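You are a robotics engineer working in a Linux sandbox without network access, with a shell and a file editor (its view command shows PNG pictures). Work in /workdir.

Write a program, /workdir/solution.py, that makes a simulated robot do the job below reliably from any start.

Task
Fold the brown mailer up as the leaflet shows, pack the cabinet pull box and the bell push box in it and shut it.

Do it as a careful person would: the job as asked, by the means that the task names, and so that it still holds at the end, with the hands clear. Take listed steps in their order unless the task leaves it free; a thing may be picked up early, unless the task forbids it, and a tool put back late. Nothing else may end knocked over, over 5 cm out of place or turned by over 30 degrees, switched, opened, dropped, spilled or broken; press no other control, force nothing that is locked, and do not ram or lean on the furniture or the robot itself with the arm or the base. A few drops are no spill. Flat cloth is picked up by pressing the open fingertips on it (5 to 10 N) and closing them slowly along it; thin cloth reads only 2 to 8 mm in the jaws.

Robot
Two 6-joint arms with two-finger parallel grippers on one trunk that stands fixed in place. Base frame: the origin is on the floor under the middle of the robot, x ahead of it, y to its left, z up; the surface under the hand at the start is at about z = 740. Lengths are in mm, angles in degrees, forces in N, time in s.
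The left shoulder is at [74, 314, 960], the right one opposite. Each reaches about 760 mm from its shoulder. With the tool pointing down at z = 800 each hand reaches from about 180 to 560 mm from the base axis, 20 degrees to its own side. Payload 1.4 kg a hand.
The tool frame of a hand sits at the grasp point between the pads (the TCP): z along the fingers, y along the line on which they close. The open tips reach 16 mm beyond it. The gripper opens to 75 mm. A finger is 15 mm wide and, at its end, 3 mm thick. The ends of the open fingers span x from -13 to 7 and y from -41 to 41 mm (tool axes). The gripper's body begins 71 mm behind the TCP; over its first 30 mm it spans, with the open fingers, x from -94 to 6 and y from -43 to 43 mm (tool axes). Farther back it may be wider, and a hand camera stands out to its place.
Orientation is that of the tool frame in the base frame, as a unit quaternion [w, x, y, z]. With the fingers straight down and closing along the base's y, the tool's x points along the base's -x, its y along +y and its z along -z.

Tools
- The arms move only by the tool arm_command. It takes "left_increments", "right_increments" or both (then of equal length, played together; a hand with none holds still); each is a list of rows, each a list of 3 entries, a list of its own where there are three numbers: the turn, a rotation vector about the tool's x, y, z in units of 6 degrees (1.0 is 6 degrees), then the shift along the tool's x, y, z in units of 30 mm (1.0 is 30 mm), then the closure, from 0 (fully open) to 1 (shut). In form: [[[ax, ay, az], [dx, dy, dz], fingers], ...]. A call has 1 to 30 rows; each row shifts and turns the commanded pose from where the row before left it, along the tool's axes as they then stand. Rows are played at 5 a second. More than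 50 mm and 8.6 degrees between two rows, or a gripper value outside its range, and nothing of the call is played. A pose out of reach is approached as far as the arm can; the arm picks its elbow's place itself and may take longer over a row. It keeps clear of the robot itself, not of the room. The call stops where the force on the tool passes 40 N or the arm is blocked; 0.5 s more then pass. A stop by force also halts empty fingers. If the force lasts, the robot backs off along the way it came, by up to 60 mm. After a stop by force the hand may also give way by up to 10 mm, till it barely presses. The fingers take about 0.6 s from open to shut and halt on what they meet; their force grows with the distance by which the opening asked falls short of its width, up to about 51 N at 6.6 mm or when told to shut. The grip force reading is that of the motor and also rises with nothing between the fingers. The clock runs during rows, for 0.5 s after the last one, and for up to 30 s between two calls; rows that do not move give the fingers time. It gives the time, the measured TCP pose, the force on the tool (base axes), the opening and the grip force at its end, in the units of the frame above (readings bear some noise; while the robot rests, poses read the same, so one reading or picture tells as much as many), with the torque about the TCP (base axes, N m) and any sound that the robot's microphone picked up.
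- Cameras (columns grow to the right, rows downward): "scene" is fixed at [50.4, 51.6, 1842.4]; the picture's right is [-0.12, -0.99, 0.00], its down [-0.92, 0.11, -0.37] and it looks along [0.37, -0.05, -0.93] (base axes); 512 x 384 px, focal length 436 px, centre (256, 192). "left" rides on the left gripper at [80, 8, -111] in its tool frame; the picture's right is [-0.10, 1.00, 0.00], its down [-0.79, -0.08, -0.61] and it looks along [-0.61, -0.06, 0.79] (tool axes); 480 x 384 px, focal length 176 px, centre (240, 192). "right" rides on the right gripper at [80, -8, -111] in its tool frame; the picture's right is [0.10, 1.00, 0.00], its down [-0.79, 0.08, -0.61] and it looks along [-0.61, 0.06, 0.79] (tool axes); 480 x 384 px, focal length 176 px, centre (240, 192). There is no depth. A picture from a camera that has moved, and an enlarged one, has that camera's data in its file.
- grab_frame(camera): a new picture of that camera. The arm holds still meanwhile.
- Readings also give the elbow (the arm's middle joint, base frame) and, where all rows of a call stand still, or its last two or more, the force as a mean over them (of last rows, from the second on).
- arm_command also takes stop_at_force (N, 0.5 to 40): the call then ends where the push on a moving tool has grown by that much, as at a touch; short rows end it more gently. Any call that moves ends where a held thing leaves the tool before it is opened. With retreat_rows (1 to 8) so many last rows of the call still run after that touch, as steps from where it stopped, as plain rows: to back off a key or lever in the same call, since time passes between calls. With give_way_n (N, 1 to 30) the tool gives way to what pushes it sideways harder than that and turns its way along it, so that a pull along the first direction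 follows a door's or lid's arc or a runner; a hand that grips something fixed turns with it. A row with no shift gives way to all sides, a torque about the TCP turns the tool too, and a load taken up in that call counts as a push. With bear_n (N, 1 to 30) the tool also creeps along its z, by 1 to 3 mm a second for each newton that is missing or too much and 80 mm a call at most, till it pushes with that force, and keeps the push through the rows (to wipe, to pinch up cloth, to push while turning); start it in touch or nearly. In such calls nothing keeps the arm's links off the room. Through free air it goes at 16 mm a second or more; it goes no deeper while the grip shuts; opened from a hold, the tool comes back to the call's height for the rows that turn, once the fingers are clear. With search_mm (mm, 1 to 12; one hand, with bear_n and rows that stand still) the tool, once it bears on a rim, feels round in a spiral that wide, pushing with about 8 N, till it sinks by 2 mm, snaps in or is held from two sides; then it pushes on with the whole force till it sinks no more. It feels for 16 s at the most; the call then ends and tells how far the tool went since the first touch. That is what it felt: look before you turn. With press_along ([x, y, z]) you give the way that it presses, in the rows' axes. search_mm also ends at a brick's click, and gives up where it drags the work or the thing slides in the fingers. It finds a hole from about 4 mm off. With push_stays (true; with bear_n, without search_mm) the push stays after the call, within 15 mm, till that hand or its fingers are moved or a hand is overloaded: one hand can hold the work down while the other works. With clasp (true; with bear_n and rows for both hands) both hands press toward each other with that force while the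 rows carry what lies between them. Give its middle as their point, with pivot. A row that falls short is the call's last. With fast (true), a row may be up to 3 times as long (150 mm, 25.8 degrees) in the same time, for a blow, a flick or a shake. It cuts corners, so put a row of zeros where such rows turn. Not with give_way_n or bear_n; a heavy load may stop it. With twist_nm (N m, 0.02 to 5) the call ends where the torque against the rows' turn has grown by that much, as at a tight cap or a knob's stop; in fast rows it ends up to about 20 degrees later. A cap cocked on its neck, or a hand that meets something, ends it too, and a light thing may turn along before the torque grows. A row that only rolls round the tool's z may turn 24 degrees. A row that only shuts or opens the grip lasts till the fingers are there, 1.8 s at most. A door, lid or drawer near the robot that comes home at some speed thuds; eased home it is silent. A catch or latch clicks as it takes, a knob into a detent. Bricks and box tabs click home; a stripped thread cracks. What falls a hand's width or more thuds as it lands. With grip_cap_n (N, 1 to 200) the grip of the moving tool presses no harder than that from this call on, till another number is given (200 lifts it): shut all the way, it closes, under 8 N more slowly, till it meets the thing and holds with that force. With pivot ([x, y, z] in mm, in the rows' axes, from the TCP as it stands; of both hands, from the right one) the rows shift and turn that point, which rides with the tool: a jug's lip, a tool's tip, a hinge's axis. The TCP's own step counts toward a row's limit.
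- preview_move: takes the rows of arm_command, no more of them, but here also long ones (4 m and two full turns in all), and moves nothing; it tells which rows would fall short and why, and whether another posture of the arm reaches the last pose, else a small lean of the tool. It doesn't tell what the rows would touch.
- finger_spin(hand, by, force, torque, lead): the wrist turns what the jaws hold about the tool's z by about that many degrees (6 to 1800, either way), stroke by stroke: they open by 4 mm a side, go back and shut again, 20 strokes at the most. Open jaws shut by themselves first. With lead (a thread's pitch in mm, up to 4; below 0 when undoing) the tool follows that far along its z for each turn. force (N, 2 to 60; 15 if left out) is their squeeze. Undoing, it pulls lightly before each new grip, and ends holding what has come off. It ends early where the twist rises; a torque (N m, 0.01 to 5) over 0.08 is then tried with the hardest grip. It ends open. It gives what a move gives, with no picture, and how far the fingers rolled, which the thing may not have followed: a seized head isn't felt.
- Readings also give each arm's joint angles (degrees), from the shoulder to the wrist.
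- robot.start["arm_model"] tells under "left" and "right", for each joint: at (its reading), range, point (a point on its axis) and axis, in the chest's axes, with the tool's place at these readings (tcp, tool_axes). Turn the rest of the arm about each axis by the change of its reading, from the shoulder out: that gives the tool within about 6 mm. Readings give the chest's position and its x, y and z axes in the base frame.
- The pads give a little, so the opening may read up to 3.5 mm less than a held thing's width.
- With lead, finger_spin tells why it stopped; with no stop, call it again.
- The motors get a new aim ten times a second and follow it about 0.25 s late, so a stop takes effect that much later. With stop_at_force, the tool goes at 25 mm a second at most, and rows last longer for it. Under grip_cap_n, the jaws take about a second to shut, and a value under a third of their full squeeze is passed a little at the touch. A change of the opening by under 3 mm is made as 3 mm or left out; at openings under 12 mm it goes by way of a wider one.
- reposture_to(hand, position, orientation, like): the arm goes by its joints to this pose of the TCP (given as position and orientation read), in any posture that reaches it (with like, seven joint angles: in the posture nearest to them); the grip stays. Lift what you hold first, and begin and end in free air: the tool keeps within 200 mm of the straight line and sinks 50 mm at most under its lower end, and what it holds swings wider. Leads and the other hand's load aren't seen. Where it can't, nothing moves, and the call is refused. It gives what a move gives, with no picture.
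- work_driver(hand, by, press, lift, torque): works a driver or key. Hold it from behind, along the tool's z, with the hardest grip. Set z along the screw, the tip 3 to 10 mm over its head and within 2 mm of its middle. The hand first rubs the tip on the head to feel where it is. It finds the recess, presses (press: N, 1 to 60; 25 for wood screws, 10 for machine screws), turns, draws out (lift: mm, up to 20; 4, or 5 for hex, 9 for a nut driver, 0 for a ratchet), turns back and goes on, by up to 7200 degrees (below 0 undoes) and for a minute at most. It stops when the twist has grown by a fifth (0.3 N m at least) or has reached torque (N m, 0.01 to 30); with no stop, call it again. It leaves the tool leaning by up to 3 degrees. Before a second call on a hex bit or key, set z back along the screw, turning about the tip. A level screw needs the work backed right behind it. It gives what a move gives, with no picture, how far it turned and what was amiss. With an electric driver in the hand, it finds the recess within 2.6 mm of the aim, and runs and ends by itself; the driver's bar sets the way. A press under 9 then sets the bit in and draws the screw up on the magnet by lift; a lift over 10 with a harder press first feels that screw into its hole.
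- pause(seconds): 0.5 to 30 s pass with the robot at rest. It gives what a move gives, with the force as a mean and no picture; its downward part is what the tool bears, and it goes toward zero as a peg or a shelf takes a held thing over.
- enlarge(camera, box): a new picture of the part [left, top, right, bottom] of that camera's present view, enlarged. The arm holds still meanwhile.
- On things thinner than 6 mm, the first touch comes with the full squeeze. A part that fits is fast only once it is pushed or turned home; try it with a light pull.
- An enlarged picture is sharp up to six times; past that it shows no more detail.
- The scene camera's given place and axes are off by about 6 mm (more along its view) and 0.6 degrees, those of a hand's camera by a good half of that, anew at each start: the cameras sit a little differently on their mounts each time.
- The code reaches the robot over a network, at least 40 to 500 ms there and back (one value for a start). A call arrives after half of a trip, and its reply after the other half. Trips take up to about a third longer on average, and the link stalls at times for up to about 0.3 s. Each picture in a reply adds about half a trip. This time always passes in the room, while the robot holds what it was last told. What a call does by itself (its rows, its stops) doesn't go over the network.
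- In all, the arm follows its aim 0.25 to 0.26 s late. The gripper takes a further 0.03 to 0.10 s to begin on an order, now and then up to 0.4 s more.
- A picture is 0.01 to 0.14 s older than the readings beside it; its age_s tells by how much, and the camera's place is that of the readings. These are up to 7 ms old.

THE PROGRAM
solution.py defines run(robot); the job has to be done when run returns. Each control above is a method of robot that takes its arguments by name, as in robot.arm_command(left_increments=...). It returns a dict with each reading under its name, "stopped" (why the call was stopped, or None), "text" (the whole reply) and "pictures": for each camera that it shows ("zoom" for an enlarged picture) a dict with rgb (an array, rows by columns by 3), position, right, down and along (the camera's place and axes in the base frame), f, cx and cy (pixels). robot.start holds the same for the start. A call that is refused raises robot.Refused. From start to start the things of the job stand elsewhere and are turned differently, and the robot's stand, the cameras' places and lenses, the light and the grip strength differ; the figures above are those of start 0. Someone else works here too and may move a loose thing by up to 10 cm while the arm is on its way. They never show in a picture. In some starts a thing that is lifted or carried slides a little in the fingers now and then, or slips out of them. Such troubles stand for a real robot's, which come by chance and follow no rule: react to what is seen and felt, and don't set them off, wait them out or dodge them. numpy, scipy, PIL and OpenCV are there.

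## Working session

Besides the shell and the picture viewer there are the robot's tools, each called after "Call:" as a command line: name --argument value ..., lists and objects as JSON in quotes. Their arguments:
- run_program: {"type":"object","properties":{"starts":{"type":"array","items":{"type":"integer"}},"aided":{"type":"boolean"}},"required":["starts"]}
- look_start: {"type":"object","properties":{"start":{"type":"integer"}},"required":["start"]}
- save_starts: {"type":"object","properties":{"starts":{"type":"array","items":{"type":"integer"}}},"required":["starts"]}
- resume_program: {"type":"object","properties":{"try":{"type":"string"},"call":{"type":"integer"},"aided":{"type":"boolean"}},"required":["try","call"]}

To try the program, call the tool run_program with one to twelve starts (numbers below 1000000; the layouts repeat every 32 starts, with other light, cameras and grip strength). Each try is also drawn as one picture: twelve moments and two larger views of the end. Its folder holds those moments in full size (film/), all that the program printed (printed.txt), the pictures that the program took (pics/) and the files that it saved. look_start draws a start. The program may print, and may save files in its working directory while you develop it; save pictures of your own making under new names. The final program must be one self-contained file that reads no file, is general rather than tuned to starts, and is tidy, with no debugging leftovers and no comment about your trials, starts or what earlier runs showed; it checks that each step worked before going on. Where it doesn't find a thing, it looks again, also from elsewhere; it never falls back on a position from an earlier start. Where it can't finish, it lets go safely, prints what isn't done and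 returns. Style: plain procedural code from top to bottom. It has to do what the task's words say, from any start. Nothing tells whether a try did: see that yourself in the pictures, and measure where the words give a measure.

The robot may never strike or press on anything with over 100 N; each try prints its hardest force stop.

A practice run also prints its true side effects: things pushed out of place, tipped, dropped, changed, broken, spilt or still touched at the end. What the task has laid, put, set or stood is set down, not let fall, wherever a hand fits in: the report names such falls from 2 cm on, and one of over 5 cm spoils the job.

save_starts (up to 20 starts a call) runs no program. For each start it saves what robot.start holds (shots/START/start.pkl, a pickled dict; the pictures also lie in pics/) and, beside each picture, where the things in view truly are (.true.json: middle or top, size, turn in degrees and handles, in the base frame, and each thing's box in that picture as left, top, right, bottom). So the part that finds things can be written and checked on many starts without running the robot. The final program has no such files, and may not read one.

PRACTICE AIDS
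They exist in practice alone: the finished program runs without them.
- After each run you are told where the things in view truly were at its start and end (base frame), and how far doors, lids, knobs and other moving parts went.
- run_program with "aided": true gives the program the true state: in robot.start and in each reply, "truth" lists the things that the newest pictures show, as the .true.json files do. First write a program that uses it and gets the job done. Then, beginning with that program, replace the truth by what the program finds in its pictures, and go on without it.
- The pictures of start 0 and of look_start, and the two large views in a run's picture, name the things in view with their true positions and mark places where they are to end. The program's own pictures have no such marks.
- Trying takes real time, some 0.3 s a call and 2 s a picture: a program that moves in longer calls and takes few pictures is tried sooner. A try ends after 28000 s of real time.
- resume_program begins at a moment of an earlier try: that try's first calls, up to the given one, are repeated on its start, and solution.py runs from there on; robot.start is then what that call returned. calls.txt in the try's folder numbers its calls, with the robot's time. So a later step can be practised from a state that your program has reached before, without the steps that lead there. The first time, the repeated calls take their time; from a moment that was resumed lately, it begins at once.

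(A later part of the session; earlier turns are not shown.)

View /workdir/pics/s.png

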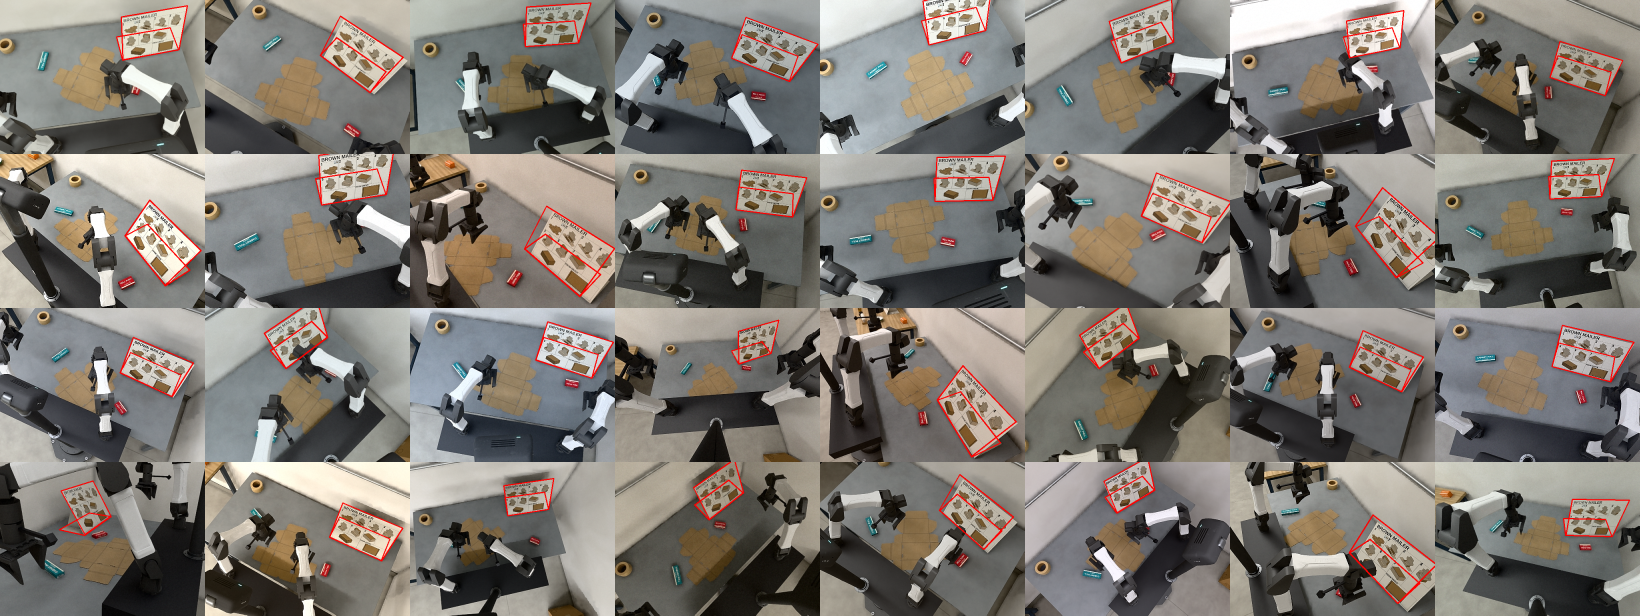

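```bash
cd /workdir/dev; wc -l *.py; cat base.py model.py arm.py clear.py
```

```text
    15 aid.py
   226 arm.py
    85 base.py
    20 cal2.py
    41 calstudy.py
    20 check.py
   141 clear.py
   108 dbg.py
    18 e1.py
    62 e10.py
    18 e11.py
    27 e12.py
    22 e13.py
    15 e14.py
    23 e15.py
    20 e16.py
    28 e17.py
    30 e18.py
    12 e19.py
    23 e2.py
     5 e20.py
    13 e21.py
    17 e22.py
    13 e23.py
    11 e24.py
     9 e25.py
    19 e3.py
    30 e4.py
    11 e5.py
    36 e6.py
    30 e7.py
    42 e8.py
    38 e9.py
    48 flatfit.py
    27 fric.py
   812 job.py
   482 job_old.py
    30 lib.py
   107 model.py
    67 motion.py
   367 sight.py
  3168 total
import numpy as np
import cv2
from scipy.optimize import least_squares
from scipy.spatial.distance import cdist
from scipy.spatial.transform import Rotation

HANDS = ('left', 'right')
SIDE = {'left': -1, 'right': 1}          # sign of X in the mailer frame
OTHER = {'left': 'right', 'right': 'left'}
UP = np.array([0.0, 0.0, 1.0])
TABLE = 740.0


# ---------------------------------------------------------------- geometry
def unit(v):
    v = np.asarray(v, float)
    return v / np.linalg.norm(v)


def pose(R, p):
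    T = np.eye(4)
    T[:3, :3], T[:3, 3] = R, p
    return T


def inv(T):
    return pose(T[:3, :3].T, -T[:3, :3].T @ T[:3, 3])


def rot(axis, degrees):
    x, y, z = unit(axis)
    K = np.array([[0, -z, y], [z, 0, -x], [-y, x, 0]])
    a = np.radians(degrees)
    return np.eye(3) + np.sin(a) * K + (1 - np.cos(a)) * K @ K


def rotvec(R):
    return np.degrees(Rotation.from_matrix(R).as_rotvec())


def twist(d):
    """Pose from a shift (mm) and a rotation vector (degrees)."""
    return pose(Rotation.from_rotvec(np.radians(d[3:])).as_matrix(), d[:3])


def apply(T, points):
    return np.asarray(points, float) @ T[:3, :3].T + T[:3, 3]


def shifted(T, v):
    return pose(T[:3, :3], T[:3, 3] + v)


def axes(z, x=None, y=None):
    """Orientation with the given z, and x or y as near as can be to the one given."""
    z = unit(z)
    if x is not None:
        y = np.cross(z, x)
    x = unit(np.cross(y, z))
    return np.column_stack([x, np.cross(z, x), z])


def between(A, B, s):
    turn = Rotation.from_rotvec(np.radians(rotvec(A[:3, :3].T @ B[:3, :3])) * s).as_matrix()
    return pose(A[:3, :3] @ turn, A[:3, 3] + s * (B[:3, 3] - A[:3, 3]))


def apart(A, B):
    return np.linalg.norm(B[:3, 3] - A[:3, 3]), np.linalg.norm(rotvec(A[:3, :3].T @ B[:3, :3]))


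def table_pose(x, y, yaw, z=TABLE + 1.5):
    return pose(rot(UP, yaw), [x, y, z])


def yaw_of(T):
    return np.degrees(np.arctan2(T[1, 0], T[0, 0]))


def nudged(T, x, y, yaw):
    return pose(rot(UP, yaw) @ T[:3, :3], T[:3, 3] + [x, y, 0])


def grid(*ranges):
    return np.stack(np.meshgrid(*ranges, indexing='ij'), -1).reshape(-1, len(ranges)).astype(float)

# ---------------------------------------------------------------- the mailer's shape
# Mailer frame: origin in the middle of the floor (mid thickness), X along its length,
# Y toward the lid, Z up.  Outlines are given for the flat blank.
CARD = 3.0
HALF_X, HALF_Y, WALL = 98.2, 61.5, 66.8


def mirrored(points, sx=1, sy=1):
    return [(sx * x, sy * y) for x, y in points]


def make_panels():
    """name -> (parent, point on the hinge, hinge axis, outline); positive angles fold up."""
    ear = [(94.9, 64.2), (148, 64.6), (151.6, 68), (151.6, 110), (126.7, 123.8), (94.9, 125.8)]
    wing = [(87.1, 130.2), (100, 133.5), (113, 141), (129, 158), (144.2, 181.3), (144.2, 220.2), (87.1, 240.5)]
    corner = [(59.1 + 23 * np.cos(a), 284.8 + 23 * np.sin(a)) for a in np.radians([0, 22, 45, 68, 90])]
    notch = [(10.5 * np.cos(a), -127.7 + 10.5 * np.sin(a)) for a in np.radians([180, 135, 90, 45, 0])]
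    flap = [(82.1, 247.6)] + corner
    panels = {
        'floor': (None, (0, 0), (1, 0), [(-HALF_X, -HALF_Y), (HALF_X, -HALF_Y), (HALF_X, HALF_Y), (-HALF_X, HALF_Y)]),
        'front': ('floor', (0, -HALF_Y), (-1, 0), [(-94.9, -127.7)] + notch + [(94.9, -127.7), (94.9, -HALF_Y), (-94.9, -HALF_Y)]),
        'back': ('floor', (0, HALF_Y), (1, 0), [(-94.9, HALF_Y), (94.9, HALF_Y), (94.9, 128.3), (-94.9, 128.3)]),
        'lid': ('back', (0, 128.3), (1, 0), [(-87.1, 128.3), (87.1, 128.3), (87.1, 247.6), (-87.1, 247.6)]),
        'flap': ('lid', (0, 247.6), (1, 0), flap + mirrored(flap, -1)[::-1]),
    }
    for side, s in (('left', -1), ('right', 1)):
        for name, parent, x, outline in (
                ('front ear', 'front', 94.9, mirrored(ear, 1, -1)[::-1]),
                ('back ear', 'back', 94.9, ear),
                ('wing', 'lid', 87.1, wing),
                ('outer', 'floor', HALF_X, [(HALF_X, -62.3), (165.2, -62.3), (165.2, 62.3), (HALF_X, 62.3)]),
                ('top', side + ' outer', 165.2, [(165.2, -59), (172, -58.7), (172, 58.7), (165.2, 59)]),
                ('inner', side + ' top', 172, [(172, -58.7), (235.8, -55.5), (235.8, 55.5), (172, 58.7)])):
            panels[side + ' ' + name] = (parent, (s * x, 0), (0, -s), mirrored(outline, s)[::s])
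    return {k: (p, np.array([*at, 0.0]), np.array([*ax, 0.0]), np.array(o, float)) for k, (p, at, ax, o) in panels.items()}


PANELS = make_panels()
HINGES = [k for k in PANELS if k != 'floor']


def panel_frames(angles):
    """Pose of each panel in the mailer frame; it maps flat coordinates to folded ones."""
    frames = {'floor': np.eye(4)}
    for name in HINGES:
        parent, at, axis, _ = PANELS[name]
        R = rot(axis, angles.get(name, 0.0))
        frames[name] = frames[parent] @ pose(R, at - R @ at)
    return frames


def make_cover():
    """Panel number at each square millimetre of the flat blank, -1 beside it."""
    cover = np.full((640, 640), -1, np.int32)
    for k, panel in enumerate(PANELS.values()):
        cv2.fillPoly(cover, [np.round((panel[3] + 320) * 8).astype(np.int32)], k, shift=3)
    return cover


def make_rim(spacing=5.0):
    """Points along the edges of all panels: panel number, flat place, outward normal."""
    rim = []
    for k, (_, _, _, outline) in enumerate(PANELS.values()):
        for a, b in zip(outline, np.roll(outline, -1, 0)):
            n = int(np.linalg.norm(b - a) / spacing)
            x, y = unit(b - a)
            rim += [[k, *(a + s * (b - a)), 0, y, -x, 0] for s in (np.arange(n) + 0.5) / max(n, 1)]
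    rim = np.array(rim)
    return rim[:, 0].astype(int), rim[:, 1:4], rim[:, 4:7]


def carried_by(hinge, panel):
    return panel is not None and (panel == hinge or carried_by(hinge, PANELS[panel][0]))


COVER = make_cover()
RIM_PANEL, RIM_AT, RIM_OUT = make_rim()
CARRIES = np.array([[carried_by(hinge, panel) for hinge in HINGES] for panel in PANELS])


def panel_poses(M, angles):
    return M @ np.array(list(panel_frames(angles).values()))


def placed(poses, panel, points):
    """Flat points, each on its own panel, where the panels' poses put them."""
    return np.einsum('nij,nj->ni', poses[panel, :3, :3], points) + poses[panel, :3, 3]


def surface(angles, spacing=22):
    """Points spread over the card, in the mailer frame."""
    y, x = np.nonzero(COVER[::spacing, ::spacing] >= 0)
    flat = np.c_[x, y, 0 * x] * spacing - [320, 320, 0]
    return placed(panel_poses(np.eye(4), angles), COVER[y * spacing, x * spacing], flat)


def first_hit(poses, eye, points):
    """The panel that each ray from the eye through a point meets first (-1 for none), and how far along it."""
    R, origin = poses[:, :3, :3], poses[:, :3, 3]
    start = np.einsum('kji,kj->ki', R, eye - origin)[:, None]
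    ray = (points - eye) @ R
    far = -start[..., 2] / (ray[..., 2] + 1e-9)
    x, y = (np.clip(start[..., i] + far * ray[..., i] + 320.5, 0, 639).astype(int) for i in (0, 1))
    far[(COVER[y, x] != np.arange(len(poses))[:, None]) | (far < 0)] = np.inf
    nearest = far.min(0)
    return np.where(np.isfinite(nearest), far.argmin(0), -1), nearest


# ---------------------------------------------------------------- arms
JOINTS = [0, 1, 3, 4, 5, 6]                       # the third listed joint is a dummy
LAG = np.array([0.3, 1.0, 0.8, 0.65, 0.7, 0.6])   # degrees by which friction keeps a joint behind
STIFF = np.radians([80, 80, 80, 10, 10, 10]) * 1000   # N mm per degree
BACKLASH = np.array([0, 0, 0, 0.24, 0.17, 0.15])
TIP = np.array([1.5, 0.0, 15.0])                  # end of the shut fingers, tool frame
robot = None
last = {}                                         # newest readings
sounds = []
arms = {}


class Hitch(Exception):
    """A step went amiss; it is tried again after a new look."""


class Unfinished(Exception):
    """A step can't be done."""


def forward(hand, q):
    """Tool pose, joint axes and joint points for the joint angles q."""
    arm = arms[hand]
    T, ax, pt = np.eye(4), [], []
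    for a, p, turn in zip(arm['axis'], arm['point'], q - arm['at']):
        ax.append(T[:3, :3] @ a)
        pt.append(T[:3, :3] @ p + T[:3, 3])
        R = rot(a, turn)
        T = T @ pose(R, p - R @ p)
    return T @ arm['tool'], np.array(ax), np.array(pt)


def inverse(hand, T, q, limits=True):
    """Joint angles near q for the tool pose T, and by how much (mm) they miss it."""
    q = np.array(q, float)
    low, high = arms[hand]['range'].T
    for _ in range(40):
        P, ax, pt = forward(hand, q)
        e = np.r_[T[:3, 3] - P[:3, 3], 2.6 * rotvec(T[:3, :3] @ P[:3, :3].T)]
        if np.linalg.norm(e) < 0.02:
            break
        J = np.vstack([np.cross(ax, P[:3, 3] - pt).T, 149 * ax.T])
        step = np.degrees(np.linalg.solve(J.T @ J + 20 * np.eye(6), J.T @ e))
        q += step * min(1, 25 / np.abs(step).max())
        if limits:
            q = np.clip(q, low, high)
    return q, np.linalg.norm(e)


def read_pose(hand):
    w, x, y, z = last[hand + '_orientation']
    return pose(Rotation.from_quat([x, y, z, w]).as_matrix(), last[hand + '_position'])


def read_joints(hand):
    return inverse(hand, read_pose(hand), np.array(last[hand + '_joint angles'])[JOINTS], False)[0]


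def joint_error(hand, q, offset=None):
    """True minus read joint angles: the zero offsets, and the play taken up by the hand's weight."""
    T, ax, pt = forward(hand, q)
    weight = np.cross(T[:3, :3] @ [-35, 0, -90] + T[:3, 3] - pt, [0, 0, -0.007])
    play = BACKLASH * np.tanh((weight * ax).sum(1) / 0.1)
    return (arms[hand]['offset'] if offset is None else offset) + play


def tool_pose(hand):
    """Where the tool truly is."""
    q = read_joints(hand)
    return forward(hand, q + joint_error(hand, q))[0]


def given_pose(pic):
    R = np.column_stack([pic['right'], pic['down'], pic['along']])
    return pose(Rotation.from_matrix(R).as_matrix(), pic['position'])


def picture(camera, box=None):
    if box is None:
        return robot.grab_frame(camera=camera)['pictures'][camera]
    return robot.enlarge(camera=camera, box=box)['pictures']['zoom']


def connect(the_robot):
    global robot
    robot = the_robot
    last.update(robot.start)
    chest = np.array(last['chest position'])
    for hand in HANDS:
        m = robot.start['arm_model'][hand]
        arms[hand] = {k: np.array(m[k], float)[JOINTS] for k in ('axis', 'point', 'at', 'range')}
        arm = arms[hand]
        arm['axis'] /= np.linalg.norm(arm['axis'], axis=1, keepdims=True)
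        arm['point'] += chest
        arm['tool'] = pose(Rotation.from_matrix(np.array(m['tool_axes']).T).as_matrix(), m['tcp'] + chest)
        arm.update(offset=np.zeros(6), mount=np.zeros(6), grip=0.0, trim=np.zeros(6), way=np.zeros(6),
                   lean=np.zeros(6), push=np.zeros(3), tip=TIP, load=np.zeros((0, 4)))
        arm.update(sent=read_pose(hand), q=read_joints(hand), camera=inv(read_pose(hand)) @ given_pose(last['pictures'][hand]))


def aim(hand):
    """The true pose that the hand was last sent to."""
    q = arms[hand]['q']
    return forward(hand, q + joint_error(hand, q))[0]


def row_to(hand, q):
    """Command that takes the hand to the read joint angles q, leading each joint by its friction."""
    arm = arms[hand]
    T, ax, pt = forward(hand, q)
    lean = np.cross(ax, apply(T, arm['tip']) - pt) @ arm['push'] / STIFF
    arm['way'] = np.clip(arm['way'] + (q + lean - arm['q'] - arm['lean']) / 0.25, -1, 1)
    arm.update(q=q, lean=lean)
    return forward(hand, q + lean + LAG * arm['way'] + arm['trim'])[0], float(np.clip(arm['grip'], 0, 1))


def send(commands, again=True, **options):
    """Plays (pose, closure) commands as rows; raises Hitch where a hand meets something or loses its load."""
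    rows = {hand: [] for hand in commands}
    for step in zip(*commands.values()):
        gaps = np.array([apart(arms[hand]['sent'], T) for hand, (T, _) in zip(commands, step)]).max(0)
        n = 1 + int(max(gaps[0] / 48, gaps[1] / 8.3))
        for hand, (T, grip) in zip(commands, step):
            for left in range(n, 0, -1):
                D = inv(arms[hand]['sent']) @ between(arms[hand]['sent'], T, 1 / left)
                arms[hand]['sent'] = arms[hand]['sent'] @ D
                rows[hand].append([(rotvec(D[:3, :3]) / 6).tolist(), (D[:3, 3] / 30).tolist(), grip])
            arms[hand]['sent'] = T
    for i in range(0, len(next(iter(rows.values()))), 30):
        reply = robot.arm_command(**{h + '_increments': r[i:i + 30] for h, r in rows.items()}, **options)
        last.update(reply)
        sounds.append(reply.get('heard') or '')
        remarks(reply)
        if reply['stopped']:
            if again and 'left the tool' in reply['stopped'] and not any(len(arms[h]['load']) for h in HANDS):
                for hand in HANDS:
                    stay(hand)
                return send({h: [row_to(h, arms[h]['q'])] * 3 for h in HANDS}, False, **options)
            for hand in HANDS:
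                relax(hand)
            raise Hitch(reply['stopped'])
        if 'out of reach' in reply['text']:
            for hand in rows:
                relax(hand)
            return


def stay(hand):
    """Makes the place where the hand is its commanded one."""
    arms[hand]['sent'] = read_pose(hand)
    try:
        last.update(robot.reposture_to(hand=hand, position=last[hand + '_position'], orientation=last[hand + '_orientation']))
    except robot.Refused as why:
        print('The', hand, 'hand keeps its command:', why)


def relax(hand):
    arms[hand].update(q=read_joints(hand), trim=np.zeros(6), way=np.zeros(6), lean=np.zeros(6), push=np.zeros(3))
    stay(hand)


def move(paths, step=30.0, turn=6.0, grip=None, rest=0, push=None, gap=None, **options):
    """Takes hands along true poses (hand -> pose or list of poses), in rows of at most step mm."""
    paths = {h: [p] if isinstance(p, np.ndarray) else list(p) for h, p in paths.items()}
    rows = {h: [] for h in paths}
    now = {h: aim(h) for h in paths}
    if grip is not None:
        for h in paths:
            arms[h]['grip'] = grip
    for goals in zip(*paths.values()):
        gaps = np.array([apart(now[h], T) for h, T in zip(paths, goals)]).max(0)
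        more = {h: (push or {}).get(h, arms[h]['push']) - arms[h]['push'] for h in paths}
        n = max(1, int(np.ceil(max(gaps[0] / step, gaps[1] / turn, max(map(np.linalg.norm, more.values())) / 3))))
        for h, T in zip(paths, goals):
            for k in range(1, n + 1):
                if gap is not None:
                    arms[h]['grip'] += (1 - gap / 75 - arms[h]['grip']) / (n + 1 - k)
                arms[h]['push'] = arms[h]['push'] + more[h] / n
                error = joint_error(h, arms[h]['q'])
                q, miss = inverse(h, between(now[h], T, k / n), arms[h]['q'] + error)
                dbg(miss > 2 and k == n, '!! out of reach', h, T[:3, 3].round(), round(miss), q.round())
                rows[h].append(row_to(h, q - joint_error(h, q - error)))
            now[h] = T
    for h in paths:
        rows[h] += [row_to(h, arms[h]['q']) for _ in range(rest)]
    send(rows, **options)


def settle(*hands, within=1.0, tries=4, most=1.5):
    """Trims the command till the hands have truly got to where they were sent."""
    for _ in range(tries):
        rows = {}
        for hand in hands:
            arm = arms[hand]
            if apart(aim(hand), tool_pose(hand))[0] > within:
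                miss = arm['q'] - read_joints(hand)
                off = np.abs(miss) > 0.12
                back = off & (np.sign(miss) * arm['way'] < 0.9)
                arm['way'] = np.where(off, np.sign(miss), arm['way'])
                arm['trim'] = np.clip(arm['trim'] + np.where(off & ~back, miss, 0), -most, most)
                rows[hand] = [row_to(hand, arm['q']) for _ in range(2)]
        if not rows:
            break
        send(rows)


def posture(hand, T):
    """Joint angles for the tool pose T from the arm's nominal measures, and the degrees left to the nearest limit."""
    s = SIDE[hand]
    wrist = T[:3, :3] @ [-44.3, 0, -166] + T[:3, 3] - [60, -300 * s, 960]
    yaw = np.degrees(np.arctan2(wrist[1], wrist[0]))
    R = rot(UP, -yaw) @ T[:3, :3]
    pitch = np.degrees(np.arctan2(R[0, 2], R[2, 2]))
    pitch += 360 * (pitch < -60)
    out = np.hypot(*wrist[:2]) - 20 - 74 * np.sin(np.radians(pitch))
    up = wrist[2] - 74 * np.cos(np.radians(pitch))
    span = np.hypot(out, up)
    bend = np.arccos(np.clip((span ** 2 - 264 ** 2 - 252.3 ** 2) / (2 * 264 * 252.3), -1, 1))
    shoulder = np.degrees(np.arctan2(out, up) - np.arctan2(252.3 * np.sin(bend), 264 + 252.3 * np.cos(bend)))
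    elbow = np.degrees(bend) + 13.76
    q = np.array([s * yaw, shoulder, elbow, pitch - shoulder - elbow,
                  90 - s * np.degrees(np.arcsin(R[1, 2])), s * np.degrees(np.arctan2(R[1, 0], R[1, 1]))])
    low, high = arms[hand]['range'].T
    return q, min((q - low).min(), (high - q).min(), (512 - span) / 2)


# ---------------------------------------------------------------- keeping clear
folds = dict.fromkeys(HINGES, 0.0)                # degrees, as last seen or as a step should have left them
things = {}                                       # name -> (pose, half size)
world = {'M': table_pose(420, 60, -90)}           # the mailer's pose, and the places chosen for it
PLATE = (pose(np.eye(3), [32, 0, 886]), np.array([133, 425, 7]))


def finger_points():
    points = []
    for z in (15, 5, -12, -30, -48, -66):
        wide = np.interp(-z, [-15, 35, 52], [-4, -50, -94])
        thick = np.interp(-z, [-15, 12, 55], [2.5, 6.5, 22])
        points += [(x, y, z) for x in np.linspace(wide, 7, 2 + int((7 - wide) / 25)) for y in (0, thick)]
    return np.array(points)


FINGER = finger_points()
BODY = np.array([(x, y, -81, 12) for x in np.linspace(-82, -6, 5) for y in np.linspace(-31, 31, 4)]
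                + [(-44, 0, z, 30) for z in (-112, -135)] + [(-44, 0, -166, 34)]
                + [(x, 0, -118, 14) for x in (-5, 15, 35, 55)] + [(86, y, -118, 21) for y in (-8, 8)], float)


def arm_balls(hand, q, gap):
    """Balls (x, y, z, radius) that stand for the arm at the true joint angles q."""
    T, _, pt = forward(hand, q)
    fingers = np.vstack([(FINGER + [0, gap / 2, 0]) * [1, s, 1] for s in (1, -1)])
    balls = np.vstack([np.c_[fingers, np.zeros(len(fingers))], BODY, arms[hand]['load']])
    balls = [np.c_[apply(T, balls[:, :3]), balls[:, 3]]]
    wrist = apply(T, [-44.3, 0, -166])
    for a, b, radius in ((pt[1], pt[2], 40), (pt[2], pt[3], 38), (pt[3], wrist, 33), (wrist, wrist + 68 * unit(pt[4] - wrist), 35)):
        line = np.linspace(a, b, 2 + int(np.linalg.norm(b - a) / 30))
        balls.append(np.c_[line, np.full(len(line), radius)])
    return np.vstack(balls)


def gap_to_block(balls, T, half):
    return np.linalg.norm(np.maximum(np.abs(apply(inv(T), balls[:, :3])) - half, 0), axis=1) - balls[:, 3]


def blocks():
    """All that stands on the table, as blocks."""
    found = list(things.values())
    for name, F in panel_frames(folds).items():
        low, high = PANELS[name][3].min(0), PANELS[name][3].max(0)
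        found.append((world['M'] @ F @ twist([*(low + high) / 2, 0, 0, 0, 0]), np.r_[(high - low) / 2, CARD / 2]))
    return found


def clearance(hand, joints):
    """Least distance of the arm from the things, the table, the robot's plate and the other arm, for each posture."""
    gap, other = 75 * (1 - arms[hand]['grip']), OTHER[hand]
    balls = np.array([arm_balls(hand, q + arms[hand]['offset'], gap) for q in joints])
    flat = balls.reshape(-1, 4)
    others = arm_balls(other, arms[other]['q'] + arms[other]['offset'], 75 * (1 - arms[other]['grip']))
    on_base = np.hypot(flat[:, 0] - 70, np.abs(flat[:, 1]) - 300) < 110
    gaps = [gap_to_block(flat, *block) for block in blocks()]
    gaps += [flat[:, 2] - flat[:, 3] - TABLE, gap_to_block(flat, *PLATE) + 999 * on_base,
             (cdist(flat[:, :3], others[:, :3]) - others[:, 3]).min(1) - flat[:, 3]]
    return np.min(gaps, 0).reshape(len(joints), -1).min(1)


def rest_pose(hand):
    return pose(axes([0, 0, -1], x=[-1, 0, 0]), [270, -SIDE[hand] * 380, 950])


def joints_for(hand, T):
    q = inverse(hand, T, posture(hand, T)[0])[0]
    return q - joint_error(hand, q)


def joint_steps(hand, stops):
    """Joint angles along straight legs between the stops, a row's length apart."""
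    steps = []
    for a, b in zip(stops, stops[1:]):
        poses = [forward(hand, a + s * (b - a))[0] for s in np.linspace(0, 1, 7)]
        gaps = np.array([apart(A, B) for A, B in zip(poses, poses[1:])]).max(0) * 6
        n = int(np.ceil(max(gaps[0] / 32, gaps[1] / 5.5, 1e-3)))
        steps += [a + k / n * (b - a) for k in range(1, n + 1)]
    return steps


def route(hand, end):
    """The shortest of a few ways to the joint angles that keeps clear, else the one that keeps clearest."""
    start = arms[hand]['q']
    if np.abs(end - start).max() < 1:
        return [end]

    def detours(q):
        T = forward(hand, q)[0]
        inward = unit([60 - T[0, 3], -300 * SIDE[hand] - T[1, 3], 0])
        outward = np.array([0, -SIDE[hand], 0])
        shifts = (70 * UP, -70 * T[:3, 2], 110 * inward + 40 * UP, 110 * outward + 30 * UP)
        return [[]] + [[inverse(hand, shifted(T, v), q)[0]] for v in shifts]
    ways = [[start] + a + home + b + [end] for a in detours(start) for b in detours(end)
            for home in ([], [joints_for(hand, rest_pose(hand))])]
    ways.sort(key=lambda way: np.linalg.norm(np.diff(way, axis=0), axis=1).sum() + 10 * len(way))
    first, final = clearance(hand, [start, end])
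    best = (-np.inf, None)
    for way in ways:
        steps = joint_steps(hand, way)
        k = np.arange(len(steps))
        need = np.minimum(25, np.minimum(first + 4 * k, final + 4 * k[::-1]) - 3)
        spare = (clearance(hand, steps) - need).min()
        best = max(best, (spare, steps), key=lambda b: b[0])
        if spare > 0:
            break
    dbg(best[0] < -2, '!! route', hand, round(best[0]), round(first), round(final))
    return best[1]


def swing(goals, grip=None, rest=0):
    """Takes hands to true poses in free air, by their joints."""
    for hand in goals if grip is not None else ():
        arms[hand]['grip'] = grip
    ways = {hand: route(hand, joints_for(hand, T)) for hand, T in goals.items()}
    n = max(map(len, ways.values())) + rest
    send({hand: [row_to(hand, q) for q in way + way[-1:] * (n - len(way))] for hand, way in ways.items()})


# ---------------------------------------------------------------- poses about the mailer
FLIP_X, FLIP_Y = np.diag([-1.0, 1, 1, 1]), np.diag([1.0, -1, 1, 1])


def slant(heading, dip, roll=90):
    """Tool pointing toward heading (degrees from X) and down by dip; roll turns the camera up from below."""
    z = rot(UP, heading) @ rot([0, 1, 0], dip) @ [1, 0, 0]
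    below = rot(UP, heading) @ rot([0, 1, 0], dip) @ [0, 0, -1]
    return axes(z, x=rot(z, roll) @ below)


def at(hand, R, point, tip=TIP, frame=None):
    """Pose with the tip at a point of the mailer frame; given for the right hand, mirrored for the left."""
    T = pose(R, np.asarray(point, float) - R @ tip)
    return (world['M'] if frame is None else frame) @ (T if hand == 'right' else FLIP_X @ T @ FLIP_Y)


def own(hand, v):
    """A vector of the right hand's version of the mailer frame, in the base frame."""
    return world['M'][:3, :3] @ (np.asarray(v, float) * [SIDE[hand], 1, 1])
```

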